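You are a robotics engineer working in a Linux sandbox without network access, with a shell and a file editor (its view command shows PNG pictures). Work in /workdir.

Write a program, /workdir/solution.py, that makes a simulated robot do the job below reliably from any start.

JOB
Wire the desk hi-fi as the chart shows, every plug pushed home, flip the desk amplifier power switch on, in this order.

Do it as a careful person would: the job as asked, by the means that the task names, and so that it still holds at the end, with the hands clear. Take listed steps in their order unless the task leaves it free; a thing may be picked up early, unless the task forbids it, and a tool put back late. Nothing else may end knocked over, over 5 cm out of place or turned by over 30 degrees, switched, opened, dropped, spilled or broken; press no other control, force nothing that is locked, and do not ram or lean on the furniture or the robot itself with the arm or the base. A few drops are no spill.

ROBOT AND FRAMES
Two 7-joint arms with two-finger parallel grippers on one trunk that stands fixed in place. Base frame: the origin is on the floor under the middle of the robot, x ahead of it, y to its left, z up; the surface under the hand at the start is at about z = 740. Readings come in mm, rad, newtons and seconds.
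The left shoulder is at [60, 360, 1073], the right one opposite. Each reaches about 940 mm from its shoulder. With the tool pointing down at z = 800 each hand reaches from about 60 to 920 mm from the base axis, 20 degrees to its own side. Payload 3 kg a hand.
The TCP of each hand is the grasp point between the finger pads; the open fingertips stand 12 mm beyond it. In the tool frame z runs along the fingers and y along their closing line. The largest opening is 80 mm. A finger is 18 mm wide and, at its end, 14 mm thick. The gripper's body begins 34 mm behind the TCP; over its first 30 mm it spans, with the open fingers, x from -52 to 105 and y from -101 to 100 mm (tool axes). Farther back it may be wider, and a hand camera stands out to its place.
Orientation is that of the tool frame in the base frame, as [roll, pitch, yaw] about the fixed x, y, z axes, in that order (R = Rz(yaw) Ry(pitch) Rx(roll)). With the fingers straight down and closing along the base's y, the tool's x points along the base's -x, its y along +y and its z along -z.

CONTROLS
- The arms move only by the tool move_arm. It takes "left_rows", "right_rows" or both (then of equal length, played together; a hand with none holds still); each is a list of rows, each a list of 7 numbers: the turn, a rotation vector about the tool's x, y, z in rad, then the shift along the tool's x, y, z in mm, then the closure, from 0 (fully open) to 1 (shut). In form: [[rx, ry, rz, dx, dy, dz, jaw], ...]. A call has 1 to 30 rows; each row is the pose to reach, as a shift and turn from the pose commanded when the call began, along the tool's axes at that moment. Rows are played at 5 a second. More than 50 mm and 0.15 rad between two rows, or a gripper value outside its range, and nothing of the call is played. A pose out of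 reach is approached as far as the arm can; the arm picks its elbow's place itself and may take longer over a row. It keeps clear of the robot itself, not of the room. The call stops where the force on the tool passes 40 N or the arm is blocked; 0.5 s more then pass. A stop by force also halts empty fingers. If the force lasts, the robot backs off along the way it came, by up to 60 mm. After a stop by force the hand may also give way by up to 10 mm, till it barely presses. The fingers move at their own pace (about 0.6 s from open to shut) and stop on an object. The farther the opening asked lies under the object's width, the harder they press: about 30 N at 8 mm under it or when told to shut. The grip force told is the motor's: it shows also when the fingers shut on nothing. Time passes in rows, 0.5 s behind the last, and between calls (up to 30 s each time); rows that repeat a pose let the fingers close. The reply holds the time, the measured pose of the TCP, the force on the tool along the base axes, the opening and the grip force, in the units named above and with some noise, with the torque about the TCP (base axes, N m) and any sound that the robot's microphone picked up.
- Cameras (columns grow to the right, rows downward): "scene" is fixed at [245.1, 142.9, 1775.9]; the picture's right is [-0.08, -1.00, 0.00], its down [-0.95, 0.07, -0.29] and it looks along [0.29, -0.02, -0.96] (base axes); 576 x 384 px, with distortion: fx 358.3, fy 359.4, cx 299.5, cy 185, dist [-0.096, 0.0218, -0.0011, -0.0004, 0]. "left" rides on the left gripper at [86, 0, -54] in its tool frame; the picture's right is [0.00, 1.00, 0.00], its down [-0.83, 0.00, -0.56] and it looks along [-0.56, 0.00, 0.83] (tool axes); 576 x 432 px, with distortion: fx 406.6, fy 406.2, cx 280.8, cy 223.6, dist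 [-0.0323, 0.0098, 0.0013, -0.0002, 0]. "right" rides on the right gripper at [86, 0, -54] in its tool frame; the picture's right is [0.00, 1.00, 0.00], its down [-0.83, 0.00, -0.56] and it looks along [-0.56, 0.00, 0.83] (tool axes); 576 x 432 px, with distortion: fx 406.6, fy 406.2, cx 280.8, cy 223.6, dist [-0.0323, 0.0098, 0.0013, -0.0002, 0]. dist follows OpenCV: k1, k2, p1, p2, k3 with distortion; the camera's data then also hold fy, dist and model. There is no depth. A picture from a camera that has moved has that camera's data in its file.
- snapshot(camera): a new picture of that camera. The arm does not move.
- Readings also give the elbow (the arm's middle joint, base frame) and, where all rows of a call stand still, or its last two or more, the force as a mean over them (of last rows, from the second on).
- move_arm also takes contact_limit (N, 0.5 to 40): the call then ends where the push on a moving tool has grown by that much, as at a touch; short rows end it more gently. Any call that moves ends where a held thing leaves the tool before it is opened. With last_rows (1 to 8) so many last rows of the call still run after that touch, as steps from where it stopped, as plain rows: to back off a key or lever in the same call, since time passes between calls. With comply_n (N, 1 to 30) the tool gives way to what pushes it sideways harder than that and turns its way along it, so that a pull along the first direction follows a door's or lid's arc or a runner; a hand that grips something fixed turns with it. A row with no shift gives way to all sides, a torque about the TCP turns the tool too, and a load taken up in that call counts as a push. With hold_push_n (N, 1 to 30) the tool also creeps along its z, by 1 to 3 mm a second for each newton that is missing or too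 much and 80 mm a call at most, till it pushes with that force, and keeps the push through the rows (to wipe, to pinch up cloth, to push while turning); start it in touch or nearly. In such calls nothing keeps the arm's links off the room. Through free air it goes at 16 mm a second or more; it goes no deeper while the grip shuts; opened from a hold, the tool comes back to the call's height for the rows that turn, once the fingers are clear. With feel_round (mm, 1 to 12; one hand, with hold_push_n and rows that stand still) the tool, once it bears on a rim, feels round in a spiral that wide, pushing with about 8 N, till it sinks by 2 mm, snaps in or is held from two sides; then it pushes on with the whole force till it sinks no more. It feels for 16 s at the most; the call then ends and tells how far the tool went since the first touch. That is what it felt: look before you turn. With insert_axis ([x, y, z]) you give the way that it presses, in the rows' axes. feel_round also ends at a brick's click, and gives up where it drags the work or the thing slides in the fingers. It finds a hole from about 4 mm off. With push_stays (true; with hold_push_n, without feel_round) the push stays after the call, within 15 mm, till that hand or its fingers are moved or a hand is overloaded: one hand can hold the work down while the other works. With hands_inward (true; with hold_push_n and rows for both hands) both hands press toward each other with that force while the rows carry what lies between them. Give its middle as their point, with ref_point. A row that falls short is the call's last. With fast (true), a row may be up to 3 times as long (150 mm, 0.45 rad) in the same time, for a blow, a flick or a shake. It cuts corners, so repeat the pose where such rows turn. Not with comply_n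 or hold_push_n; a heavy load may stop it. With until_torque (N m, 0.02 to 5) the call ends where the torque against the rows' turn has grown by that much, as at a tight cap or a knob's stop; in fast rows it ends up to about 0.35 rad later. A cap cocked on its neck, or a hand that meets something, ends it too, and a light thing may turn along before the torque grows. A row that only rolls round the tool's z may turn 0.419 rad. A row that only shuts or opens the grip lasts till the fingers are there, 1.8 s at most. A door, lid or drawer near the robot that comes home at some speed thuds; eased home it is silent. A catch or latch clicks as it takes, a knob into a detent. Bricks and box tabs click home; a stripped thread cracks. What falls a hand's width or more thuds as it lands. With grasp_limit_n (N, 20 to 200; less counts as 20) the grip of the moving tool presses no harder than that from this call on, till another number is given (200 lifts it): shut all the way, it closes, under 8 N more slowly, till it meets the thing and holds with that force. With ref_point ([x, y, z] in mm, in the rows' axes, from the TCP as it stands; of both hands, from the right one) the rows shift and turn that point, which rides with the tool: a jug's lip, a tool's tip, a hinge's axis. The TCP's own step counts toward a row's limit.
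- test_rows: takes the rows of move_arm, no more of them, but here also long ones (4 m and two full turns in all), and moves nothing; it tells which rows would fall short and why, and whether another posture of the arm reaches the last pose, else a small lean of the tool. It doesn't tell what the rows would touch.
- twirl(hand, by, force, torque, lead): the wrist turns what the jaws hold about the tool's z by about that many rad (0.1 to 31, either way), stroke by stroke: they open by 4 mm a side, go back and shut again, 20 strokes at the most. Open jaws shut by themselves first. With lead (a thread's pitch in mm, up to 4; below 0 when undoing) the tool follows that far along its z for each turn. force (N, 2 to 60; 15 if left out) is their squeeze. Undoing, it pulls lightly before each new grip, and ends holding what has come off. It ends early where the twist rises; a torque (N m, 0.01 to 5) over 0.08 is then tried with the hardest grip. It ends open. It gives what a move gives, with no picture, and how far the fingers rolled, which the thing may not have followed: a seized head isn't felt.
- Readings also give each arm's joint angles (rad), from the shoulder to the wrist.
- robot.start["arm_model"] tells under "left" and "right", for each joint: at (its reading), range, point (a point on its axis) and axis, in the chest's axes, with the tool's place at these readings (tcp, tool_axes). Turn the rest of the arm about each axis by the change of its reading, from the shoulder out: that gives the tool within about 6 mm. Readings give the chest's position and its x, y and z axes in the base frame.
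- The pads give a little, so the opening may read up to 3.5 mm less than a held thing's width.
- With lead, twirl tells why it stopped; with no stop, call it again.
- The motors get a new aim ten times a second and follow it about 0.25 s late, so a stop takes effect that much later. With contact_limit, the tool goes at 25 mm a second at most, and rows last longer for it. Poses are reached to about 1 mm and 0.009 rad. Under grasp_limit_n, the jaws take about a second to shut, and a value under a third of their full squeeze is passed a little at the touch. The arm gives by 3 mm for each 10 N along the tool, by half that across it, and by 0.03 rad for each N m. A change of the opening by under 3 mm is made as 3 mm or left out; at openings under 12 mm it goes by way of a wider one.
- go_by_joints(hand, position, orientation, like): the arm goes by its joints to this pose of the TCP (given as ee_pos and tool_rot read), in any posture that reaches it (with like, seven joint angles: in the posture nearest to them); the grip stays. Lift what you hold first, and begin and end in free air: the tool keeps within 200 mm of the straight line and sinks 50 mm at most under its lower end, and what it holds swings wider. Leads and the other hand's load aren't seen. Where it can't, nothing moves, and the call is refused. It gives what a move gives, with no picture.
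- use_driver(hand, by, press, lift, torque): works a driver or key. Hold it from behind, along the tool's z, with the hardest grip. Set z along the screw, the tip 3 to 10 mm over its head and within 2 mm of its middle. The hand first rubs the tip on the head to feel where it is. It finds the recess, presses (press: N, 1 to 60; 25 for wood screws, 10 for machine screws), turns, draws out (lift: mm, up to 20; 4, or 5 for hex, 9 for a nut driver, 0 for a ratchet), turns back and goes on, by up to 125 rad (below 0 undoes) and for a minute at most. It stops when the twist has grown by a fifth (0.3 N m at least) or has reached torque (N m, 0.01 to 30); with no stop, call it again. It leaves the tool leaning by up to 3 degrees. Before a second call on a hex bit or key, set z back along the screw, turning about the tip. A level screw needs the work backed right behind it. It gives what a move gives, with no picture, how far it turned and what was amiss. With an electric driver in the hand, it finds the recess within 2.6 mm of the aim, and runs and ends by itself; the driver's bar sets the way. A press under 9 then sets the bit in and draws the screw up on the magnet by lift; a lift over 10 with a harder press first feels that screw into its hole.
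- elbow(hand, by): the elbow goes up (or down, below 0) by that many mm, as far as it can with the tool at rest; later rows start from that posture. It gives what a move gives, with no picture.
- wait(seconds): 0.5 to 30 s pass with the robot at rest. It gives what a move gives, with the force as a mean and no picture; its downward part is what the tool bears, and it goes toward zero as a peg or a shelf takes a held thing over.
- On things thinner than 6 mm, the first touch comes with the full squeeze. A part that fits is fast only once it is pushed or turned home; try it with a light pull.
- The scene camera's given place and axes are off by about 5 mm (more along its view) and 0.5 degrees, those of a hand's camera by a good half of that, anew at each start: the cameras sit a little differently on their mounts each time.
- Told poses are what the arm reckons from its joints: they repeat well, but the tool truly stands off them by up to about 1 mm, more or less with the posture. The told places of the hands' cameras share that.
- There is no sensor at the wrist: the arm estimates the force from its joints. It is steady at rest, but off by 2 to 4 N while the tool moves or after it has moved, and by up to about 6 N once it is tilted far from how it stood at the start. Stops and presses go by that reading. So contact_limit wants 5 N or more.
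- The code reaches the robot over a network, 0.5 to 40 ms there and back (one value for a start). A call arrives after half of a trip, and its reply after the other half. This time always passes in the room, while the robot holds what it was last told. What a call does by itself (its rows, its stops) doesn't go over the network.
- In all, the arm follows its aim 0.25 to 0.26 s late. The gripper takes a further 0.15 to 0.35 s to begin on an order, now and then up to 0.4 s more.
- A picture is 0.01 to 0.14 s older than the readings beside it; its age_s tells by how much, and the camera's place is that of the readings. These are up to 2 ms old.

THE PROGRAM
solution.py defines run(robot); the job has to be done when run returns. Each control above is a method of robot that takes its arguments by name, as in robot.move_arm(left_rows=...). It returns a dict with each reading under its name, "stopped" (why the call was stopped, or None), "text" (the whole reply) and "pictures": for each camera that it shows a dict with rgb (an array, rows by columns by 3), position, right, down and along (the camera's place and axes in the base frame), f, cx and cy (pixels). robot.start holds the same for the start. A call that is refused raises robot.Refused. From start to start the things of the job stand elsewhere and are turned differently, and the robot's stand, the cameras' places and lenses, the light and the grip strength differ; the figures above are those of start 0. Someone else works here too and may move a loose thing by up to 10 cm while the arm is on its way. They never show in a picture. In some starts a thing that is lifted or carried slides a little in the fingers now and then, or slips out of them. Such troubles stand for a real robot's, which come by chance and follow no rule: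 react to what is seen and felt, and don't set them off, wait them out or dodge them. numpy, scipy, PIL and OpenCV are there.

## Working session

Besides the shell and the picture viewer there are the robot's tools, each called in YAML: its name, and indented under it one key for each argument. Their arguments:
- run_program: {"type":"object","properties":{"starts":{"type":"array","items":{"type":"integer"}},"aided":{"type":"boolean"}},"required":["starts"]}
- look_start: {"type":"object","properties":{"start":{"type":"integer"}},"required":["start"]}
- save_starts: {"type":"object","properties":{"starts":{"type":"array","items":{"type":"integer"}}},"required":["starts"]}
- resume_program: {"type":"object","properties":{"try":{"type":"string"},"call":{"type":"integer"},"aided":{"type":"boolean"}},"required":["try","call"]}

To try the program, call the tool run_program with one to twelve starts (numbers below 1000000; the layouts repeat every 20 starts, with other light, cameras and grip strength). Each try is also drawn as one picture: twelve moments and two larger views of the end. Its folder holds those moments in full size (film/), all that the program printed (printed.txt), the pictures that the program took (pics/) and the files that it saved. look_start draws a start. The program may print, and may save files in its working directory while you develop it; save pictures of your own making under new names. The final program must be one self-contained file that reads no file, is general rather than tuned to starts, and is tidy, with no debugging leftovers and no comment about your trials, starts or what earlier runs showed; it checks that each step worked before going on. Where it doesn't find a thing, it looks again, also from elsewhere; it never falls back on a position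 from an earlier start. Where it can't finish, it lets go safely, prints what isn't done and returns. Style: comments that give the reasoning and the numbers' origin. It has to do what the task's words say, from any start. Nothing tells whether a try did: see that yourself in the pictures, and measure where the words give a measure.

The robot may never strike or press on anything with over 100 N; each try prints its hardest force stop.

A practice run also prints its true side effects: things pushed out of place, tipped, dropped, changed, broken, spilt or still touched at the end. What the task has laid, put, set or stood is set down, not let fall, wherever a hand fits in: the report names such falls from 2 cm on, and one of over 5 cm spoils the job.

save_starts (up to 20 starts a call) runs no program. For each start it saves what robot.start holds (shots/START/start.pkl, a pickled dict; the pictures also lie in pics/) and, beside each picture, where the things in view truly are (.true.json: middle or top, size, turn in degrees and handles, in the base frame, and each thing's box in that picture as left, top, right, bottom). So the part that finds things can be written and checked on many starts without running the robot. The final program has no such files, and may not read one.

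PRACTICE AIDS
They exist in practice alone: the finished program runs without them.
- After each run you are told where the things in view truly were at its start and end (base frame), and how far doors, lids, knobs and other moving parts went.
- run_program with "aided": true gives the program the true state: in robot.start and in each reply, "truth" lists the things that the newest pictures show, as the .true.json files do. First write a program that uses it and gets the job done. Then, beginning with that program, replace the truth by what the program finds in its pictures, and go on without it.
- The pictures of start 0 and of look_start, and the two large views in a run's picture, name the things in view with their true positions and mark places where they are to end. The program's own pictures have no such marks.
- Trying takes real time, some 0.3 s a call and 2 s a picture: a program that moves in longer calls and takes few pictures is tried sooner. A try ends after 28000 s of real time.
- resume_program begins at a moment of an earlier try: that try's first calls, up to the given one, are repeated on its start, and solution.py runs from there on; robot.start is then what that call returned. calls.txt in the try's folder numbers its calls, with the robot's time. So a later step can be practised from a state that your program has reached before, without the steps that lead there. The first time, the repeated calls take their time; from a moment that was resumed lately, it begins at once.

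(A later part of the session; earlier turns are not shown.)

```bash
cd /workdir && wc -l src/*.py && cat src/a_head.py src/b_see.py
```

```text
  160 src/a_head.py
  289 src/b_see.py
  224 src/c_plugs.py
  286 src/d_plan.py
  176 src/e_arm.py
  523 src/f_job.py
 1658 total
"""Wire the desk hi-fi as its chart shows, then switch the amplifier on.

The chart joins each lead to the two sockets that bear its colour. For every socket the
robot finds a plug of that colour from above, measures the socket from the front, takes
the plug, measures how it sits in the fingers, feels it into the hole and looks whether
it is home. A plug that cannot be taken where it lies is first moved to a free spot.

Lengths are in mm, forces in N and angles in degrees unless said otherwise. The frame of
a plug has x along its pins, that of a box has x into its socket face; both have z up.
"""
import itertools
import re
from collections import Counter, namedtuple
from functools import lru_cache

import cv2
import numpy as np
from scipy.optimize import least_squares
from scipy.spatial.transform import Rotation

# ---------------------------------------------------------------------------------------
# The hi-fi. Sizes are measured on the parts; where they stand is found anew in each run.
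# ---------------------------------------------------------------------------------------

DESK = 740.0
LYING = DESK + 7.0              # axis of a lying plug: both kinds are 14 thick
SOCKET_HEIGHT = DESK + 36.3
FACE_FOOT = DESK + 8.0          # the boxes stand on a recessed plinth
BOX_DEPTH = 150.0
SLIDE = 36.0                    # a pushed box is backed by the riser behind it within this way

# Along a plug's axis, from its middle: the black strain relief runs from -reach to rear,
# the coloured body on to front, the brass on to reach. The box's face is at seat when the
# plug is home. The TCP goes at grip, the fingers leaning forward by tilt: so the hand
# stays clear of the box when the plug is home, and the hand camera clear of the desk.
# pin is the length that goes into the socket; the plug stays there if let go spare short of home.
Kind = namedtuple('Kind', 'width reach rear front seat pins relief grip tilt pin spare')
PHONO = Kind(14.0, 24.5, -14.5, 11.5, 15.5, (0.0,), 4.0, -5.5, 22.0, 9.0, 0.0)
BANANA = Kind(32.0, 27.0, -17.0, 11.0, 11.0, (-9.5, 9.5), 4.6, -18.0, 27.0, 16.0, 7.0)
KINDS = {'orange': PHONO, 'white': PHONO, 'red': PHONO, 'green': BANANA, 'blue': BANANA}

# sockets: colour -> place to the left of the face's middle. tone: see View.
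# extras: what stands on top, as (x from, x to, y from, y to, height over the desk).
BoxType = namedtuple('BoxType', 'width height tone sockets extras')
BOX_TYPES = {
    'amplifier': BoxType(260, 70, (0.63, -0.1, -1.27),
                         {'white': 105.0, 'red': 63.0, 'blue': -5.0, 'green': -80.0},
                         [(55, 150, -50, 50, 142), (55, 150, -130, 130, 112)]),
    'converter': BoxType(140, 66, (-0.02, 0.07, -0.1),
                         {'orange': 42.5, 'white': -3.5, 'red': -46.0}, [(50, 110, -30, 30, 120)]),
    'player': BoxType(150, 69, (-0.03, 0.1, -0.83), {'orange': -35.0}, []),
    'left speaker': BoxType(110, 190, (0.03, -0.06, -1.45), {'blue': 0.0}, []),
    'right speaker': BoxType(110, 190, (0.03, -0.06, -1.45), {'green': 0.0}, []),
}

# The chart: the boxes that each lead joins.
CHART = {
    'orange': ('player', 'converter'),
    'white': ('converter', 'amplifier'),
    'red': ('converter', 'amplifier'),
    'green': ('amplifier', 'right speaker'),
    'blue': ('left speaker', 'amplifier'),
}
CORD_LENGTHS = {'orange': 285, 'white': 295, 'red': 295, 'green': 350, 'blue': 850}

# On the amplifier's top, in that box's frame: the pilot lamp, and the pivot of the power
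# switch, a lever of 15 that leans towards the face when off and away from it when on.
LAMP = np.array([22.0, -45.0, DESK + 72 - SOCKET_HEIGHT])
SWITCH_PIVOT = np.array([27.0, -85.0, DESK + 70 - SOCKET_HEIGHT])

UP = np.array([0.0, 0.0, 1.0])


class Pose:
    """A frame, given by its origin and the matrix whose columns are its axes."""

    def __init__(self, origin, axes=np.eye(3)):
        self.origin = np.array(origin, float)
        self.axes = axes

    def __call__(self, points):
        return np.asarray(points, float) @ self.axes.T + self.origin

    def __matmul__(self, inner):
        return Pose(self(inner.origin), self.axes @ inner.axes)

    def inverse(self):
        return Pose(-self.origin @ self.axes, self.axes.T)

    def shifted(self, by):
        return Pose(self.origin + by, self.axes)

    @property
    def heading(self):
        """Read off the y axis, which stays level in plugs, boxes and tools alike."""
        return float(np.degrees(np.arctan2(-self.axes[0, 1], self.axes[1, 1])))


def turn(heading, pitch=0.0):
    """Axes of a thing that points along heading, its nose lowered by pitch."""
    return Rotation.from_euler('ZY', [heading, pitch], degrees=True).as_matrix()


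def ahead(heading):
    return turn(heading)[:, 0]


def tool_pose(origin, heading, tilt):
    """Fingers down, leaning along heading by tilt, with the camera behind them."""
    return Pose(origin, turn(heading, -tilt) @ np.diag([-1.0, 1.0, -1.0]))


def wrap(angle):
    return (angle + 180.0) % 360.0 - 180.0


def grid(*axes):
    """All combinations of the given values, one to a row."""
    return np.stack(np.meshgrid(*axes, indexing='ij'), -1).reshape(-1, len(axes)).astype(float)


def circle(radius, count):
    angles = np.linspace(0, 2 * np.pi, count, endpoint=False)
    return radius * np.c_[np.cos(angles), np.sin(angles)]


def ramp(values, start, end):
    """0 at start, 1 at end."""
    return np.clip((values - start) / (end - start), 0.0, 1.0)


class Box:
    """A box of the hi-fi; its pose has the origin mid-face at the height of the sockets."""

    def __init__(self, name, pose):
        self.name, self.pose, self.type = name, pose, BOX_TYPES[name]
        self.filled = set()     # colours of the sockets that hold a plug

    def socket(self, colour):
        return self.pose @ Pose([0, self.type.sockets[colour], 0])

    def place(self, colour, socket):
        """Put the box where it has that socket at that pose."""
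        self.pose = socket @ Pose([0, -self.type.sockets[colour], 0])

    def seat(self, colour):
        """The pose of a plug that is home."""
        return self.socket(colour) @ Pose([-KINDS[colour].seat, 0, 0])

    def blocks(self, plugs=True):
        """The room it takes up, as (x from, x to, y from, y to, height over the desk)."""
        half = self.type.width / 2
        blocks = [(0, BOX_DEPTH, -half, half, self.type.height), *self.type.extras]
        for colour in self.filled if plugs else ():
            kind, y = KINDS[colour], self.type.sockets[colour]
            blocks.append((-kind.seat - kind.reach, 0, y - kind.width / 2, y + kind.width / 2,
                           SOCKET_HEIGHT + 7 - DESK))
        return np.array(blocks, float)


# ---------------------------------------------------------------------------------------
# Seeing
# ---------------------------------------------------------------------------------------

def to_pixels(picture, points):
    """Points in the camera's frame -> column and row, by OpenCV's lens model."""
    depth = np.maximum(points[..., 2], 1.0)
    x, y = points[..., 0] / depth, points[..., 1] / depth
    k1, k2, p1, p2, k3 = picture.get('dist', np.zeros(5))
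    r2 = np.minimum(x * x + y * y, 2.0)
    gain = 1 + r2 * (k1 + r2 * (k2 + r2 * k3))
    u = x * gain + 2 * p1 * x * y + p2 * (r2 + 2 * x * x)
    v = y * gain + p1 * (r2 + 2 * y * y) + 2 * p2 * x * y
    return np.stack([picture['f'] * u + picture['cx'],
                     picture.get('fy', picture['f']) * v + picture['cy']], -1)


def sample(image, pixels):
    """The image at fractional pixels; NaN outside it."""
    flat = pixels.reshape(-1, 2).astype(np.float32)
    rows = np.resize(flat, (-(-len(flat) // 1024), 1024, 2))    # remap limits each side
    values = cv2.remap(image, rows, None, cv2.INTER_LINEAR, borderValue=[np.nan] * 4)
    channels = image.shape[2:]
    return values.reshape(-1, *channels)[:len(flat)].reshape(*pixels.shape[:-1], *channels)


def search(score, spans, steps):
    """The best parameters within +-spans, and their score: a full grid, then finer ones."""
    steps = np.array(steps, float)
    trials = grid(*[np.arange(-span, span + step / 2, step) for span, step in zip(spans, steps)])
    for _ in range(5):
        scores = score(trials)
        best = trials[scores.argmax()]
        steps = steps / 2
        trials = best + grid(*[(0, -1, 1)] * len(steps)) * steps
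    return best, float(scores.max())


def finger_points(opening, side):
    """Corners of one finger in the tool frame: 14 thick at the pad, 26 from 20 behind the TCP."""
    return np.array([(x, side * (opening / 2 + y), z) for x in (-8.75, 8.75)
                     for z, thickness in ((12.2, 14), (-5, 15), (-20, 26), (-34, 26))
                     for y in (0, thickness)])


def pad_edges(opening):
    """Points on the outline of the black finger pads, their tangents, and the pads' middles."""
    # Straight pieces of one pad's outline, y counted from its gripping face; point counts.
    pieces = [((6.3, 1.5, 11.71), (6.3, 8.0, 11.71), 8), ((8.75, 9.38, 8.5), (8.75, 9.43, -4.5), 8),
              ((7.0, 8.03, -5.7), (-6.0, 8.08, -5.7), 8), ((-9.32, 0.26, 5.5), (-9.32, 0.26, 9.0), 3),
              ((-5.5, 0.26, 12.56), (-3.0, 0.26, 12.56), 3)]
    points = np.vstack([np.linspace(a, b, n) for a, b, n in pieces]) + [0, opening / 2, 0]
    tangents = np.vstack([np.tile(np.subtract(b, a), (n, 1)) for a, b, n in pieces])
    middles = np.tile([0, opening / 2 + 4, 3], (len(points), 1))
    return [np.vstack([part, part * [1, -1, 1]]) for part in (points, tangents, middles)]


def image_normals(project, points, tangents):
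    along = project(points + 0.01 * tangents) - project(points)
    return along[..., ::-1] * [1, -1] / np.linalg.norm(along, axis=-1, keepdims=True)


def calibrate_mount(picture, told, opening):
    """The camera's true pose in the tool frame, from the pads against the desk; else None.

    The told mount is off by some 3 mm and 0.25 degrees, too much for a 4.5 mm hole.
    """
    def mount(error):
        return Pose(told.origin + error[:3], Rotation.from_rotvec(error[3:]).as_matrix() @ told.axes)

    def project(points, error=np.zeros(6)):
        return to_pixels(picture, mount(error).inverse()(points))

    def contrast(pixels, reach):
        return np.nan_to_num(sample(grey, pixels + reach * normals) - sample(grey, pixels - reach * normals))

    grey = cv2.GaussianBlur(picture['rgb'].mean(2, dtype=np.float32), (0, 0), 0.8)
    points, tangents, middles = pad_edges(opening)
    normals = image_normals(project, points, tangents)
    normals *= np.sign(((project(points) - project(middles)) * normals).sum(1))[:, None]
    shift, _ = search(lambda shifts: np.clip(contrast(project(points - shifts[:, None]), 2), -30, 30).sum(1),
                      (10, 10, 10), (0.7, 0.7, 0.7))
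    error, spread = np.r_[shift, 0, 0, 0], np.array([3, 3, 3, 0.003, 0.003, 0.003])
    for reach in (4, 2, 2):
        # The edge lies at the middle of the brightness step along each normal.
        offsets = np.arange(-reach, reach + 0.05, 0.1)[:, None]
        steps = contrast(project(points, error) + offsets[..., None] * normals, 1)
        peak = offsets[steps.argmax(0), 0]
        weights = np.clip(steps - 0.6 * steps.max(0), 0, None) * (abs(offsets - peak) < 2.5) + 1e-9
        edges = project(points, error) + ((weights * offsets).sum(0) / weights.sum(0))[:, None] * normals
        good = (steps.max(0) > 6) & (abs(peak) < reach - 0.05) & (edges[:, 1] < len(grey) - 5)
        fit = least_squares(
            lambda e: np.r_[((project(points, e) - edges) * normals).sum(1)[good] / 0.3, e / spread],
            error, loss='soft_l1', x_scale=spread)
        error = fit.x
    # Good edges fit to 0.15 px; 30 points are both pads' two longest pieces.
    return mount(error) if (abs(fit.fun[:-6]) < 1.5).sum() >= 30 else None


def desk_hue(tones):
    """The hue that most of the light comes in. The desk's is (0.12, -0.26), but for a cast of up to 0.2."""
    hues = grid(np.arange(-0.2, 0.45, 0.03), np.arange(-0.6, 0.05, 0.03))
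    votes = np.exp(tones[:, 2]) @ (np.linalg.norm(tones[:, None, :2] - hues, axis=2) < 0.05)
    return hues[(votes * np.exp(-((hues - (0.12, -0.26)) ** 2).sum(1) / 0.08)).argmax()]


class View:
    """A hand camera's picture, with the fingers blanked out (NaN).

    tone holds log(red/green), log(blue/green) and log brightness, each less that of the
    cream desk, which takes out the light's and the camera's colour cast. hue is the first
    two of the desk, if they are known for this camera.
    """

    def __init__(self, picture, tool, mount, opening, hue=None):
        self.picture, self.tool, self.camera = picture, tool, tool @ mount
        self.rgb = cv2.GaussianBlur(picture['rgb'].astype(np.float32), (0, 0), 0.8)
        log = np.log(self.rgb + 4)
        tone = np.dstack([log[..., 0] - log[..., 1], log[..., 2] - log[..., 1], log.mean(2)])
        near = tone[:len(tone) * 2 // 3:3, ::3].reshape(-1, 3)
        cream = np.linalg.norm(near[:, :2] - (desk_hue(near[::4]) if hue is None else hue), axis=1) < 0.1
        desk = np.median(near[cream] if cream.any() else near, 0)
        self.hue, self.tone = desk[:2], tone - desk
        fingers = np.zeros(log.shape[:2], np.uint8)
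        for side in (-1, 1):
            corners = self.project(tool(finger_points(opening + 1, side)))
            cv2.fillConvexPoly(fingers, cv2.convexHull(corners.round().astype(np.int32)), 1)
        self.rgb[fingers > 0] = self.tone[fingers > 0] = np.nan

    def project(self, points):
        return to_pixels(self.picture, self.camera.inverse()(points))

    def tone_at(self, points):
        return sample(self.tone, self.project(points))

    def cast(self, points, height):
        """Where the lines of sight through points reach that height."""
        rays = np.asarray(points) - self.camera.origin
        return self.camera.origin + rays * ((height - self.camera.origin[2]) / rays[..., 2:])

    def edge_score(self, points, normals, groups):
        """How well outlines (trials x points x 3) lie on colour steps.

        Steps are averaged within each group before taking their size, so that grain cancels,
        and the root keeps one strong edge from outvoting several faint ones.
        """
        pixels = self.project(points)
        steps = np.nan_to_num(sample(self.rgb, pixels + 1.2 * normals) - sample(self.rgb, pixels - 1.2 * normals))
        members = (groups == np.unique(groups)[:, None]).astype(np.float32)
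        sizes = members.sum(1)
        means = np.linalg.norm((members / sizes[:, None]) @ steps, axis=-1)
        return np.sqrt(means + 1) @ sizes


def likeness(tone, colour):
    """0..1: how much tones look like that material.

    The bounds lie about half way between the materials' tones: red (1.1, 0), orange
    (0.55, -0.6), brass (0.17, -0.55), green (-0.7, -0.3), blue (-0.4, 0.7), white
    (-0.04, 0.11, brighter than the desk by 0.2), black (darker than the desk by 1.3).
    """
    red, blue, light = np.moveaxis(np.nan_to_num(tone), -1, 0)
    if colour == 'red':
        return ramp(red, 0.4, 0.7) * ramp(blue, -0.38, -0.22)
    if colour == 'orange':
        return ramp(red, 0.25, 0.4) * ramp(blue, -0.18, -0.33) * ramp(red, 0.95, 0.8)
    if colour == 'brass':
        return ramp(blue, -0.12, -0.3) * ramp(red, 0.45, 0.3) * ramp(red, -0.1, 0.0)
    if colour == 'green':
        return ramp(red, -0.2, -0.4) * ramp(blue, 0.1, -0.05)
    if colour == 'blue':
        return ramp(blue, 0.25, 0.45)
    if colour == 'white':
        return ramp(blue, 0.03, 0.07) * ramp(light, -0.08, 0.08) * ramp(red, -0.25, -0.15)
    return ramp(light, -0.6, -1.0) * ramp(abs(red), 0.55, 0.3)


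SOCKET_MISFIT = 0.55       # a true socket stays under this; bare faces and loose plugs are above


def socket_pattern(box_type, colour):
    """A socket's patches as (points in its frame, tone), tones as on the shaded face.

    A phono socket is a coloured ring, 18 across, round a brass one of 10. A speaker socket
    is a coloured field of 42 x 22 with a black (left) and a red disc of 13.
    """
    paint = {'orange': (0.48, -0.75, -0.68), 'red': (0.9, -0.23, -0.93), 'white': (-0.02, 0.05, 0.05),
             'blue': (-0.37, 0.64, -0.75), 'green': (-0.65, -0.42, -1.0)}[colour]
    if KINDS[colour] is PHONO:
        patches = [(circle(6.8, 6)[:3], paint), (circle(6.8, 6)[3:], paint),
                   (circle(3.0, 4), (0.18, -0.3, -0.4)), ([(14, 0), (-14, 0), (0, -14)], box_type.tone)]
    else:
        patches = [([(18.5, 7), (18.5, -7), (0, 7)], paint), ([(-18.5, 7), (-18.5, -7), (0, -7)], paint),
                   (circle(4.3, 4) - [9.5, 0], (0.75, 0.04, -0.9)), (circle(4.3, 4) + [9.5, 0], (-0.07, 0.08, -1.33)),
                   ([(27, 0), (-27, 0), (12, -16), (-12, -16)], box_type.tone)]
    return [(np.insert(np.array(points, float), 0, 0, axis=1), np.array(tone)) for points, tone in patches]


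def socket_misfit(view, box_type, colour, places, axes=np.eye(3)):
    """0..1 for each place: how unlike that socket it looks (NaN if out of sight)."""
    misfits = []
    for points, tone in socket_pattern(box_type, colour):
        seen = view.tone_at(places[:, None] + points @ axes.T).mean(1)
        # Blur and gloss wash a hue out by up to a third; shade moves the brightness by 0.5.
        spread = np.r_[0.16 + 0.35 * abs(tone[:2]), 0.5]
        misfits.append(1 - np.exp(-0.5 * (((seen - tone) / spread) ** 2).sum(1)))
    return np.mean(misfits, 0)


def find_box(views, name, colours, others):
    """A box's pose to about 5 mm, by these sockets of it in views from afar; else None."""
    box_type = BOX_TYPES[name]
    xs, ys = np.arange(480, 900, 2), np.arange(-640, 760, 2)        # as far as the hands reach
    places = grid(xs, ys, [SOCKET_HEIGHT])
    taken = np.zeros(len(ys), bool)
    for other in others:
        taken |= abs(ys - other.pose.origin[1]) < other.type.width / 2 + 40
    maps = {}
    for colour in colours:
        misfit = np.fmin.reduce([socket_misfit(view, box_type, colour, places) for view in views])
        maps[colour] = np.nan_to_num(misfit, nan=1.0).reshape(len(xs), len(ys))
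    least, pose = SOCKET_MISFIT, None
    for heading in range(-12, 13, 2) if len(colours) > 1 else [0]:
        cells = {colour: ahead(heading + 90)[:2] * box_type.sockets[colour] / 2 for colour in colours}
        misfit = np.mean([np.roll(maps[colour], -cells[colour].round().astype(int), (0, 1)) for colour in colours], 0)
        misfit[:, taken] = 1.0
        i, j = np.unravel_index(misfit.argmin(), misfit.shape)
        if misfit[i, j] < least:
            least, pose = misfit[i, j], Pose([xs[i], ys[j], SOCKET_HEIGHT], turn(heading))
    return pose


def socket_outline(colour):
    """Points, tangents and edge groups of a socket's rings, in its frame."""
    rings = [(0, 2.25), (0, 5), (0, 8.5)] if KINDS[colour] is PHONO else \
        [(y, radius) for y in BANANA.pins for radius in (3.2, 6.5)]
    unit = circle(1, 20)
    points = np.vstack([unit * radius + [y, 0] for y, radius in rings])
    tangents = np.tile(unit[:, ::-1] * [-1, 1], (len(rings), 1))
    return np.insert(points, 0, 0, 1), np.insert(tangents, 0, 0, 1), np.arange(len(points)) // len(unit)


def socket_is_open(view, colour, socket):
    """Whether it shows all round: a phono socket's brass about the dark hole, a speaker socket's red disc.

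    An empty socket scores 0.7 or more, a filled one 0.25 or less.
    """
    def ring(radius, y=0.0):
        return view.tone_at(socket(np.insert(circle(radius, 8) + [y, 0], 0, 0, 1)))

    marks = ring(3.6)[:, 2] - np.median(ring(0.8)[:, 2]) if KINDS[colour] is PHONO else ring(4.8, BANANA.pins[0])[:, 0]
    return np.sort(marks)[1] > 0.45


def along_face(view, box, colour, socket):
    """A socket's frame turned along the shadow's edge, which is seen some 4 before the face's foot."""
    half = box.type.width / 2 - 8
    ys = np.arange(-half, half, 2.5) - box.type.sockets[colour]
    points, left = socket(grid([-4], ys, [FACE_FOOT - SOCKET_HEIGHT])), socket.axes[:, 1]
    normals = image_normals(view.project, points, left)

    def score(trials):
        inward = trials[:, :1] - np.tan(np.radians(trials[:, 1:])) * ys
        return view.edge_score(points + inward[..., None] * socket.axes[:, 0], normals, np.arange(len(ys)) // 10)

    (_, angle), _ = search(score, (6, 14), (0.5, 0.5))
    return Pose(socket.origin, turn(socket.heading + angle))


def measure_socket(view, box, colour):
    """An empty socket's pose, as fitted to its rings and the face's foot; None if not there."""
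    def with_place(socket, span):
        points, tangents, groups = socket_outline(colour)
        points, tangents = socket(points), tangents @ socket.axes.T
        normals = image_normals(view.project, points, tangents)
        shift, _ = search(lambda trials: view.edge_score(points + np.insert(trials, 2, 0, 1)[:, None], normals, groups),
                          (span, span), (0.5, 0.5))
        return socket.shifted(np.r_[shift, 0])

    socket = box.socket(colour)
    places = socket.origin + grid(np.arange(-16, 17), np.arange(-16, 17), [0])
    misfit = np.nan_to_num(socket_misfit(view, box.type, colour, places, socket.axes), nan=1.0)
    if misfit.min() > SOCKET_MISFIT:
        return None
    socket = with_place(Pose(places[misfit.argmin()], socket.axes), 3.5)
    socket = with_place(along_face(view, box, colour, socket), 1.0)
    return socket if socket_is_open(view, colour, socket) else None
```

```bash
cd /workdir && cat src/c_plugs.py src/d_plan.py
```

```text
def plug_parts(kind):
    """A plug's convex parts as corner points: strain relief, body, then the brass."""
    def turned(*profile, y=0.0):
        return np.vstack([np.insert(circle(radius, 16) + [y, 0], 0, x, 1) for x, radius in profile])

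    relief = turned((-kind.reach, 2.9), (kind.rear, kind.relief))
    if kind is PHONO:
        body = turned((kind.rear, 5.5), (kind.rear + 2, 6.9), (kind.front - 1, 6.9), (kind.front, 6.2))
        return [relief, body, turned((kind.front, 5.5), (kind.seat, 5.5)), turned((kind.seat, 1.6), (kind.reach, 1.6))]
    corners = grid((kind.rear + 1.5, kind.front - 1.5), (-14.5, 14.5), (-5.5, 5.5))      # rounded by 1.5
    body = (corners[:, None] + 1.5 * np.vstack([np.eye(3), -np.eye(3)])).reshape(-1, 3)
    return [relief, body, *[turned((kind.front, 2), (kind.reach, 2), y=y) for y in kind.pins]]


def plug_outline(view, kind, pose):
    """The outlines of a plug's parts that show in the view: points in its frame, normals, groups."""
    parts = plug_parts(kind)
    eye = pose.inverse()(view.camera.origin)
    points, normals, groups, nearer = [], [], [], []
    for index in sorted(range(len(parts)), key=lambda i: np.linalg.norm(parts[i].mean(0) - eye)):
        pixels = view.project(pose(parts[index])).astype(np.float32)
        hull = cv2.convexHull(pixels, returnPoints=False)[:, 0]
        for a, b in zip(hull, np.roll(hull, -1)):
            du, dv = pixels[b] - pixels[a]
            length = np.hypot(du, dv)
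            count = int(np.ceil(length / 3))
            for share in (np.arange(count) + 0.5) / max(count, 1):
                pixel = (pixels[a] + share * (pixels[b] - pixels[a])).tolist()
                if all(cv2.pointPolygonTest(other, pixel, True) < -1 for other in nearer):
                    points.append(parts[index][a] + share * (parts[index][b] - parts[index][a]))
                    normals.append((dv / length, -du / length))
                    groups.append(8 * index + round(np.arctan2(dv, du) * 4 / np.pi) % 8)
        nearer.append(pixels[hull])
    return np.array(points), np.array(normals), np.array(groups)


def fit_plug(view, colour, pose, spans, steps, doubts=np.inf):
    """The plug's pose near the given one, by its outlines; None if no such plug shows there.

    spans and steps are for x, y, z, heading and pitch in the plug's frame. A change by one
    of its doubts must pay for itself with 1 % more score.
    """
    kind = KINDS[colour]
    free = np.flatnonzero(spans)

    def changes(trials):
        full = np.zeros((len(trials), 5))
        full[:, free] = trials
        return full

    def score(trials):
        change = changes(trials)
        turns = Rotation.from_euler('ZY', change[:, 3:], degrees=True).as_matrix()
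        placed = pose(points @ turns.transpose(0, 2, 1) + change[:, None, :3])
        return view.edge_score(placed, normals, groups) / (1 + 0.01 * ((change / doubts) ** 2).sum(1))

    points, normals, groups = plug_outline(view, kind, pose)
    change = changes(search(score, np.array(spans)[free], np.array(steps)[free])[0][None])[0]
    pose = pose @ Pose(change[:3], turn(*change[3:]))
    return pose if plug_shows(view, colour, pose) else None


def has_colours(colour, body, relief):
    """Whether the first tones have the lead's colour and the second are a black strain relief's."""
    if np.isnan(body[:, 0]).mean() > 0.5 or np.isnan(relief[:, 0]).mean() > 0.5:
        return False
    body, relief = np.nanmedian(body, 0), np.nanmedian(relief, 0)
    if colour == 'white':       # in the hand's shade it is no brighter than the desk, only still neutral
        return bool(np.hypot(body[0], body[1] - 0.05) < 0.2 and body[2] - relief[2] > 0.7)
    return bool(likeness(body, colour) > 0.4 and likeness(relief, 'black') > 0.4)


def plug_shows(view, colour, pose):
    kind = KINDS[colour]
    across = np.linspace(-1, 1, 5) * (kind.width / 2 - 3.5)
    body = view.tone_at(pose(grid(np.linspace(kind.rear + 3, kind.front - 3, 5), across, [5.5])))
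    relief = view.tone_at(pose(grid((kind.rear - 5, kind.rear - 3), (-1.5, 0, 1.5), [3.0])))
    return has_colours(colour, body, relief)


def fit_plugged(view, colour, seat):
    """The pose of a plug that is in its socket, even if that has moved or the plug droops; else None."""
    plug = fit_plug(view, colour, seat, (20, 16, 0, 8, 0), (1.3, 1, 1, 4, 1))
    plug = plug and fit_plug(view, colour, plug, (3, 1, 0, 3, 9), (0.7, 0.5, 1, 1.5, 1.5), doubts=(9, 9, 1, 9, 5))
    if not plug:
        return None
    mouth = plug([KINDS[colour].seat, 0, 0])
    return plug.shifted(view.cast(mouth, SOCKET_HEIGHT) - mouth)


def fit_held_plug(view, colour, pose):
    """A held plug's pose, given the one it has if it lay flat and has not slid; else None.

    The pads fix its side and heading, and from behind a slide along its axis hardly shows.
    That leaves its height and pitch, which the upper halves of four rims tell.
    """
    kind = KINDS[colour]
    arc = circle(1, 36)[3:16]
    rises = np.arange(-14, 14.01, 0.1)

    def rim(x, section, brighter=0):
        """For each rise: how sharp a step (of that sign, going outwards) lies there, and its row."""
        points = pose(np.insert(section, 0, x, 1))
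        normals = image_normals(view.project, points, np.insert(np.gradient(section, axis=0), 0, 0, 1) @ pose.axes.T)
        normals *= np.sign(normals[len(arc) // 2, 1])       # the picture is upside down
        pixels = view.project(points + rises[:, None, None] * pose.axes[:, 2])
        steps = np.nan_to_num(sample(view.rgb, pixels + 1.2 * normals) - sample(view.rgb, pixels - 1.2 * normals))
        size = np.sqrt(1 + np.linalg.norm(np.clip(brighter * steps.mean(1), 0, None) if brighter else steps.mean(1), axis=1))
        # The glossy top mirrors the room in soft streaks, which must not count.
        sharpness = size - (np.roll(size, 9) + np.roll(size, -9)) / 2
        at = middles + slopes * x
        return np.interp(at, rises, sharpness), np.interp(at, rises, pixels[:, len(arc) // 2, 1])

    middles, slopes = grid(np.arange(-7, 7.01, 0.1), np.arange(-0.35, 0.351, 0.005)).T
    top = arc * 6.9 if kind is PHONO else np.c_[arc[:, 0] * 13, np.full(len(arc), 6.9)]
    cord, _ = rim(-kind.reach, arc * 2.5, -1)
    relief, _ = rim(kind.rear, arc * kind.relief, 1)
    rear, rear_row = rim(kind.rear + 1.3, top)
    front, front_row = rim(kind.front - 1, top)
    front[front_row < rear_row + 4] = 0.5        # hidden behind the rear rim, if the plug points down
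    best = (cord + relief + rear + front - 0.05 * middles ** 2 - 10 * slopes ** 2).argmax()
    middle, slope = middles[best], slopes[best]
    seen = pose @ Pose([0, 0, middle], turn(0, -np.degrees(np.arctan(slope))))
    face = view.tone_at(seen(np.insert(arc[2:-2] * 5.6, 0, kind.rear, 1)))
    black = view.tone_at(seen(np.insert(arc[2:-2] * 3.5, 0, kind.rear - 3, 1)))
    if not has_colours(colour, face, black):
        return None
    # Its lower end lay on the desk, which is known better than camera and arm measure (to 1.5).
    return seen.shifted(-np.clip(middle + min(slope * kind.rear, slope * kind.front), -1.5, 1.0) * pose.axes[:, 2])


class DeskMap:
    """What a view from above shows in front of the boxes, on a 1 mm grid."""

    SHAPE = (360, 520)      # a little more than the camera sees from the look-down pose

    def __init__(self, view, boxes, aim):
        self.view, self.boxes, self.aim = view, boxes, aim
        self.corner = np.round(view.camera.origin[:2] - (170, 260))
        self.cells = grid(*map(np.arange, self.SHAPE)).reshape(*self.SHAPE, 2) + self.corner
        points = np.insert(self.cells, 2, LYING, axis=2)
        tone = view.tone_at(points)
        for box in boxes.values():
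            inside = box.pose.inverse()(points)
            tone[(inside[..., 0] > -1) & (abs(inside[..., 1]) < box.type.width / 2 + 30)] = np.nan
        self.unseen = np.isnan(tone[..., 0])
        tone = np.nan_to_num(tone)
        # The desk's front edge parts strips that are mostly unlike the desk from those that are like it.
        strange = (np.hypot(tone[..., 0], tone[..., 1]) > 0.3) | (tone[..., 2] < -0.8)
        votes = np.cumsum(cv2.blur(np.where(self.unseen, 0, strange - 0.5), (161, 1)), 0)
        self.unseen |= np.arange(self.SHAPE[0])[:, None] < votes.argmax(0)
        tone[self.unseen] = 0
        clear = votes.max(0) > 4
        self.edge = self.corner[0] + np.median(votes.argmax(0)[clear]) if clear.sum() > 200 else None
        # Brightness counts against the desk near by, since the arms throw wide soft shadows.
        light = np.clip(tone[..., 2] * 64 + 160, 0, 255).astype(np.uint8)
        tone[..., 2] -= np.where(self.unseen, 0, (cv2.medianBlur(light, 61) - 160.0) / 64)
        self.looks = {name: likeness(tone, name) for name in (*KINDS, 'brass', 'black')}
        self.leads = {}
        for colour in KINDS:
            _, labels, stats, _ = cv2.connectedComponentsWithStats((self.looks[colour] > 0.5).astype(np.uint8))
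            self.leads[colour] = (labels > 0) & (stats[labels, cv2.CC_STAT_AREA] >= 20)    # less is grain

    def read(self, layer, points):
        index = np.clip(np.round(points[..., :2] - self.corner).astype(int), 0, np.subtract(self.SHAPE, 1))
        return layer[index[..., 0], index[..., 1]]

    def centres(self, plug):
        """Off the picture's middle, heights show as shifts and the plug's surroundings are cut off."""
        x, y, _ = plug.origin - self.aim
        return -85 < x < 120 and abs(y) < 80 and self.shows(plug)

    def shows(self, plug):
        return not self.read(self.unseen, plug(grid((-24, -12, 0, 12), (-6, 6), [0]))).any()

    def plugs(self, colour):
        """Poses of the loose plugs of one colour, the surest first."""
        kind, own = KINDS[colour], self.looks[colour]
        half, along = kind.width / 2, np.linspace(kind.rear + 2.5, kind.front - 2.5, 6)
        template = [(own, grid(along, np.linspace(2 - half, half - 2, 5))),                     # body
                    (own, grid(along, (-half - 3.5, half + 3.5))),                              # beside it
                    (self.looks['black'], grid(np.linspace(2 - kind.reach, kind.rear - 2.5, 4), (-1.5, 0, 1.5))),
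                    (self.looks['brass'], grid(np.linspace(kind.front + 3, kind.reach - 3, 5), kind.pins)),
                    (own, grid(-kind.reach - np.arange(3, 9, 2), [0]))]                         # cord
        # A cord, 4.5 thick, fills 0.4 of a square of 11.
        places = self.cells[::2, ::2][cv2.blur(own, (11, 11))[::2, ::2] > 0.42][:8000]
        headings = np.arange(-180, 180, 5)
        body, beside, relief, brass, cord = np.array(
            [[self.read(layer, places[:, None] + points @ turn(heading)[:2, :2].T).mean(1) for heading in headings]
             for layer, points in template])
        scores = (0.4 * (body - beside) + 0.3 * relief + 0.15 * (brass + cord)) * (body > 0.5) * (body - beside > 0.3)
        # Plugs in sockets stand 29 higher, and so seem further off. They are wiped out with those found.
        known = [Pose(self.view.cast(box.seat(colour).origin, LYING), box.pose.axes)
                 for box in self.boxes.values() if colour in box.filled]
        found = []
        while scores.size and len(known) + len(found) < 2:
            for plug in known + found:
                x, y, _ = plug.inverse()(np.insert(places, 2, LYING, 1)).T
                scores[:, (abs(x + 15) < 40) & (abs(y) < half + 3)] = 0
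            i, j = np.unravel_index(scores.argmax(), scores.shape)
            if scores[i, j] < 0.5:      # a plug in full sight scores about 0.9, one with a cord across it 0.7
                break
            rough = Pose([*places[j], LYING], turn(headings[i]))
            found.append(fit_plug(self.view, colour, rough, (3, 2, 0, 8, 0), (0.7, 0.7, 1, 2, 1)) or rough)
        return [plug for plug in found if self.shows(plug)]

    def cord(self, colour, plug, length):
        """Poses along a plug's cord, 5 apart and pointing towards the plug.

        The best hundred courses are followed at once, which carries over where leads cross it.
        """
        own = cv2.GaussianBlur(self.looks[colour], (0, 0), 1.5)
        courses, scores = np.array([[[*plug([-KINDS[colour].reach, 0, 0])[:2], plug.heading]]]), np.zeros(1)
        for _ in range(length // 5):
            index, bend = grid(range(len(courses)), (-16, -8, 0, 8, 16)).T
            courses = courses[index.astype(int)]
            heading = np.radians(courses[:, -1, 2] + bend)
            points = courses[:, -1, :2] - 5 * np.c_[np.cos(heading), np.sin(heading)]
            scores = scores[index.astype(int)] + self.read(own, points) - (bend / 40) ** 2
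            best = np.argsort(-scores)[:100]
            courses, scores = np.hstack([courses, np.c_[points, np.degrees(heading)][:, None]])[best], scores[best]
        return [Pose([x, y, LYING], turn(heading)) for x, y, heading in courses[0]]


# ---------------------------------------------------------------------------------------
# Planning
# ---------------------------------------------------------------------------------------

HOVER = DESK + 68.0         # TCP height at which fingers and a held plug pass over all cords
LOW_TIPS = 0.8              # fingertips this far over the desk hold a plug well below its axis
HIGH_TIPS = 5.3             # ... and this far over it they pass over a lying cord (4.5 to 5 thick)
PINCH_OPENING = 17.0        # round a cord

# The hand without its fingers, in the tool frame.
HAND_HULL = np.vstack([
    *[grid((-x, x), np.linspace(-100, 100, 21), [z]) for x, z in ((16.4, -34), (23, -60), (31, -90))],  # body
    grid([-52], (-16, 0, 16), (-45.5, -65, -85)),                                   # case on its front
    *[grid([x], (-22, 0, 22), [z]) for x, z in ((78, -63), (98, -49), (112, -69))],     # camera
    *[np.insert(circle(50, 16), 2, z, 1) for z in (-107, -140, -180)]])             # wrist

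# firm: the plug will sit straight and deep enough in the fingers to be pushed home.
# covered: its nose lies under another cord, which it would take along if lifted there.
Grasp = namedtuple('Grasp', 'cost tool opening firm covered')


def hand_points(opening, load=()):
    return np.vstack([HAND_HULL, finger_points(opening, 1), finger_points(opening, -1), *load])


def clearance(boxes, points):
    """Least distance of points (... x n x 3) from the boxes and the plugs in them."""
    least = np.full(points.shape[:-2], np.inf)
    for box in boxes.values():
        x, y, _ = np.moveaxis(box.pose.inverse()(points), -1, 0)
        for x0, x1, y0, y1, height in box.blocks():
            outside = np.maximum.reduce([x0 - x, x - x1, y0 - y, y - y1, points[..., 2] - DESK - height])
            least = np.minimum(least, outside.min(-1))
    return least


def headway(boxes, box, points):
    """How far these points can follow a sliding box before they meet another one."""
    others = {name: other for name, other in boxes.items() if other is not box}
    free = clearance(others, points + np.arange(SLIDE)[:, None, None] * box.pose.axes[:, 0]) > 0.5
    return float(np.cumprod(free).sum())


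def between(a, b, shares):
    """Poses along the straight way from a to b."""
    turning = Rotation.from_matrix(a.axes.T @ b.axes).as_rotvec()
    return [Pose(a.origin + share * (b.origin - a.origin), a.axes @ Rotation.from_rotvec(share * turning).as_matrix())
            for share in shares]


def distances(a, b):
    """Shift in mm and turn in rad between two poses."""
    return np.linalg.norm(b.origin - a.origin), Rotation.from_matrix(a.axes.T @ b.axes).magnitude()


def route(boxes, start, goal, points):
    """Poses that take the points (tool frame) to the goal: straight, else round by the front."""
    def room(poses):
        return clearance(boxes, np.array([pose(points) for pose in poses])).min()

    def detour(back_first, back_last, rise):
        height = max(start.origin[2], goal.origin[2]) + rise
        first, last = start.shifted([-back_first, 0, 0]), goal.shifted([-back_last, 0, 0])
        return [first, first.shifted(UP * (height - first.origin[2])),
                last.shifted(UP * (height - last.origin[2])), last, goal]

    def ways():
        yield [goal]
        backs = (0, 25, 60, 120)
        for choice in sorted(itertools.product(backs, backs, (0, 40, 150)), key=sum):
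            yield detour(*choice)

    wanted = min(10.0, room([start]), room([goal])) - 0.5       # 10 covers the arm's lag in bends
    best, best_room = None, -np.inf
    for way in ways():
        legs = [(a, b, distances(a, b)) for a, b in zip([start] + way, way)]
        way_room = min(room(between(a, b, np.linspace(0, 1, 2 + int(shift / 8 + turning / 0.08))))
                       for a, b, (shift, turning) in legs)
        if way_room > best_room:
            best, best_room = [b for _, b, (shift, turning) in legs if shift > 0.01 or turning > 1e-4], way_room
        if best_room >= wanted:
            break
    return best


def gripping_pose(plug, along, tilt, skew=0.0, tips=LOW_TIPS):
    """The tool about a lying plug, its lowest fingertip corner `tips` over the desk."""
    x, y, _ = plug([along, 0, 0])
    drop = 12.3 * np.cos(np.radians(tilt)) + 8.75 * abs(np.sin(np.radians(tilt)))
    return tool_pose([x, y, DESK + tips + drop], plug.heading + skew, tilt)


def plug_footprint(kind):
    """Points 1 apart that fill a plug as seen from above."""
    points = grid(np.arange(-kind.reach, kind.reach + 0.1), np.arange(-kind.width / 2, kind.width / 2 + 0.1), [0])
    x, y, _ = points.T
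    on_pin = np.any([abs(y - pin) <= 2 for pin in kind.pins], 0)
    return points[np.where(x < kind.rear, abs(y) <= 4, (x <= kind.seat) | on_pin)]


class Clutter:
    """How much room the other things on the desk leave round one plug."""

    def __init__(self, desk, colour, plug):
        self.desk = desk
        own = np.zeros(desk.SHAPE, np.uint8)
        index = np.clip(np.round(plug(plug_footprint(KINDS[colour]))[:, :2] - desk.corner).astype(int),
                        0, np.subtract(desk.SHAPE, 1))
        own[index[:, 0], index[:, 1]] = 1
        wide = cv2.dilate(own, np.ones((9, 9))) > 0     # a plug 14 high, seen aslant, looks larger
        brass = cv2.morphologyEx((desk.looks['brass'] > 0.6).astype(np.uint8), cv2.MORPH_OPEN, np.ones((2, 2))) > 0
        others = np.any([lead for name, lead in desk.leads.items() if name != colour], 0)
        # Blurred edges of a plug take on other colours, but only in slivers.
        others &= ~wide | (cv2.morphologyEx(others.astype(np.uint8), cv2.MORPH_OPEN, np.ones((3, 3))) > 0)
        things = others | ((desk.leads[colour] | brass) & ~wide)
        bodies = cv2.morphologyEx(things.astype(np.uint8), cv2.MORPH_OPEN, np.ones((9, 9))) > 0
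        crossing = others & (cv2.erode(own, np.ones((3, 3))) > 0)
        self.to_things = self.distance(things)
        self.to_tall_things = self.distance(bodies | (brass & ~wide) | crossing)
        self.to_other_leads = self.distance(others | desk.unseen)

    @staticmethod
    def distance(mask):
        return cv2.distanceTransform((~mask).astype(np.uint8), cv2.DIST_L2, 5)

    def room(self, layer, tool, opening):
        """Free distance round the fingertips and the strip that they sweep in closing."""
        half = opening / 2 + 14.5
        tips = grid(np.linspace(-8.75, 8.75, 7), np.linspace(-half, half, int(half / 1.5)), [12.2])
        return float(self.desk.read(layer, tool(tips)).min())


def plan_grasps(desk, colour, plug, seat):
    """Ways to take a lying plug, best first."""
    kind, clutter = KINDS[colour], Clutter(desk, colour, plug)
    footprint = plug(plug_footprint(kind))
    nose = plug(grid(np.arange(kind.front, kind.reach + 5, 2), kind.pins, [0]))
    covered = desk.read(clutter.to_other_leads, nose).min() < 6
    # Tilted fingers touch some 4 ahead of the TCP, so -8 centres them on a plug's body.
    alongs = (-5.5, -2.5, -9.0, -12.0) if kind is PHONO else (-9.0, -12.0, -15.0, -18.0, -20.0)
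    grasps = []
    # Near the shoulder the wrist allows less tilt; upright, the fingertips can stand over a cord.
    stances = [(kind.tilt - less, LOW_TIPS) for less in (0, 3, 6, 9)] + [(5.0, HIGH_TIPS), (kind.tilt, HIGH_TIPS)]
    for along, skew, (tilt, tips) in itertools.product(alongs, (0, -10, 10, -20, 20, -32, 32, -45, 45), stances):
        tool = gripping_pose(plug, along, tilt, skew, tips)
        # Centre the jaws on the part of the plug that lies between the pads.
        local = Pose(tool([0, 0, 8]), turn(tool.heading)).inverse()(footprint)
        across = local[abs(local[:, 0]) < 13, 1]
        tool = tool.shifted(tool.axes[:, 1] * (across.max() + across.min()) / 2)
        seated = seat @ Pose(plug.origin, turn(plug.heading)).inverse() @ gripping_pose(plug, along, tilt)
        short = max(0, 2.5 - clearance(desk.boxes, seated(hand_points(kind.width))))
        firm = tips == LOW_TIPS and abs(skew) <= (20 if kind is PHONO else 10) and short <= kind.spare
        for gap, gap_cost in ((8.0, 0), (5.0, 3), (3.0, 8)):
            opening = np.ptp(across) + 2 * gap
            room = clutter.room(clutter.to_things if tips == LOW_TIPS else clutter.to_tall_things, tool, opening)
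            if room < 2:
                continue
            room = min(room, clearance(desk.boxes, tool(hand_points(opening))) - 1)
            if room < 2:
                continue
            cost = (gap_cost + 0.4 * abs(skew) + 0.7 * abs(along - alongs[0]) + 25 * np.exp(-room / 4)
                    + (10 * (short > 0) + 2 * short if firm else 50)
                    + (kind.tilt - tilt if tips == LOW_TIPS else 10 + tilt / 2))
            grasps.append(Grasp(cost, tool, opening, firm, covered))
    return sorted(grasps, key=lambda grasp: grasp.cost)


def hanging_cord(colour, sockets):
    """Outline of a lead's stiff cord where it stands out over the desk from one or two sockets."""
    if len(sockets) == 1:
        return np.float32([sockets[0][:2], sockets[0][:2] - (120, 0)])
    right, left = sorted((socket[:2] for socket in sockets), key=lambda socket: socket[1])
    radius = (left[1] - right[1]) / 2
    legs = 40 + (CORD_LENGTHS[colour] - np.pi * radius) / 2         # the cord begins 40 from the face
    bow = (left + right) / 2 - (legs, 0) + circle(radius, 24)[6:19]
    return np.float32([left + (99, 0), *bow, right + (99, 0)])


def hanging_cords(boxes, plugged):
    """The outlines for all leads, if these sockets, as (colour, name of box), are filled."""
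    ends = {colour: [boxes[name].socket(colour).origin for name in names if (colour, name) in plugged]
            for colour, names in CHART.items()}
    return [hanging_cord(colour, sockets) for colour, sockets in ends.items() if sockets]


def depth_in(outline, point):
    """How far a point lies inside an outline; outside it is negative."""
    return cv2.pointPolygonTest(outline, (float(point[0]), float(point[1])), True)


def is_ringed(cords, point):
    return any(depth_in(cord, point) > 0 for cord in cords)


def is_trapped(cords, point, socket):
    """Within a closed lead, its socket outside: carried there, it would drag that lead and its boxes along."""
    return any(depth_in(cord, point) > 0 > depth_in(cord, socket) for cord in cords)


def hindrance(cords, colour, point, socket):
    """What hanging cords add to the work of taking a plug, in extra handlings to be expected.

    The open fingers reach some 22 beyond its sides.
    """
    gaps = np.array([max(abs(depth_in(cord, point)) - KINDS[colour].width / 2, 0) for cord in cords])
    return 2 * np.exp(-(gaps / 27) ** 2).sum() + 0.4 * is_ringed(cords, point) + 3 * is_trapped(cords, point, socket)


def filled_sockets(boxes):
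    return frozenset((colour, box.name) for box in boxes.values() for colour in box.filled)


def partner_of(socket):
    colour, name = socket
    return colour, next(other for other in CHART[colour] if other != name)


def rank_sockets(boxes, plugs):
    """For each socket with a known plug: the hindrance of the best order that begins with it."""
    sockets = {(colour, name): boxes[name].socket(colour).origin for colour in CHART for name in CHART[colour]}

    def trailed(key):
        """A light plug goes a third of the way to where its cord, 95 wide, would have it beside its partner."""
        plug, first = plugs[key].origin, sockets[partner_of(key)]
        beside = first + [-90, np.copysign(95, sockets[key][1] - first[1]), 0]
        return plug + (beside - plug) * (0.33 if KINDS[key[0]] is PHONO else 0.0)

    def cost(key, plugged):
        place = trailed(key) if partner_of(key) in plugs and partner_of(key) in plugged else plugs[key].origin
        return hindrance(cords_of(plugged), key[0], place, sockets[key]) + least(plugged | {key})

    @lru_cache(None)
    def cords_of(plugged):
        return hanging_cords(boxes, plugged)

    @lru_cache(None)
    def least(plugged):
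        return min((cost(key, plugged) for key in plugs if key not in plugged), default=0.0)

    return {key: cost(key, filled_sockets(boxes)) for key in plugs}


def free_spots(desk, colour, plug, seat):
    """Where to lay a plug so that it can be taken firmly, best first: before its socket, clear of other leads."""
    kind, clutter = KINDS[colour], Clutter(desk, colour, plug)
    cords = hanging_cords(desk.boxes, filled_sockets(desk.boxes))
    # Within 130 of the face even the shortest cord is slack with its other end plugged in.
    spots = [Pose([*seat([-x, y, 0])[:2], LYING], seat.axes)
             for x, y in grid(np.arange(55, 120, 8), np.arange(-96, 97, 8))]

    def cost(spot):
        room = min(clutter.room(clutter.to_other_leads, gripping_pose(spot, kind.grip, kind.tilt), kind.width + 10),
                   desk.read(clutter.to_other_leads, spot(plug_footprint(kind))).min())
        return (200 * np.exp(-room / 8) + 100 * hindrance(cords, colour, spot.origin, seat.origin)
                + 0.6 * abs(seat.inverse()(spot.origin)[1]) + 0.3 * abs(distances(spot, plug)[0] - 50))

    return sorted(spots, key=cost)


def plan_drags(desk, colour, plug, seat):
    """Ways to draw a plug to a free spot by its cord, best first, as the tool's poses to go through."""
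    clutter, cords = Clutter(desk, colour, plug), hanging_cords(desk.boxes, filled_sockets(desk.boxes))
    anchors = [box.seat(colour)([-KINDS[colour].reach, 0, 0]) for box in desk.boxes.values() if colour in box.filled]
    spots, drags = free_spots(desk, colour, plug, seat)[:60], []
    for length, piece in list(zip(itertools.count(0, 5), desk.cord(colour, plug, 130)))[3::2]:
        # A pinch is the same either way round; the camera is kept on the robot's side.
        pinch = gripping_pose(piece @ Pose([0, 0, 0], turn(180 * (abs(piece.heading) > 90))), 0, 5)
        room = min(clutter.room(clutter.to_other_leads, pinch, PINCH_OPENING),
                   clearance(desk.boxes, pinch(hand_points(PINCH_OPENING))))
        if room < 2 or desk.read(desk.looks[colour], piece.origin) < 0.4:
            continue
        # First out backwards from under what lies on it, then to the spot; a fifth of the cord stays slack.
        for (rank, spot), back in itertools.product(enumerate(spots), (40, 0)):
            way = [pinch.shifted(-back * ahead(plug.heading) + 5 * UP), (spot @ plug.inverse() @ pinch).shifted(5 * UP)]
            path = np.linspace(way[0].origin, way[1].origin, 8)
            slack = all(np.linalg.norm(path - anchor, axis=1).max() < 0.8 * (CORD_LENGTHS[colour] - length)
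                        for anchor in anchors)
            crosses = len({tuple(depth_in(cord, point) > -15 for cord in cords if len(cord) > 2)
                           for point in (pinch.origin, *path)}) > 1
            if (slack and not crosses and abs(way[1].heading) < 110
                    and min(clearance(desk.boxes, pose(hand_points(PINCH_OPENING))) for pose in way) > 3):
                drags.append((25 * np.exp(-room / 4) + 0.15 * length + 0.3 * rank + 5 * (back == 0), [pinch, *way]))
                break
    return [poses for _, poses in sorted(drags, key=lambda drag: drag[0])]
```

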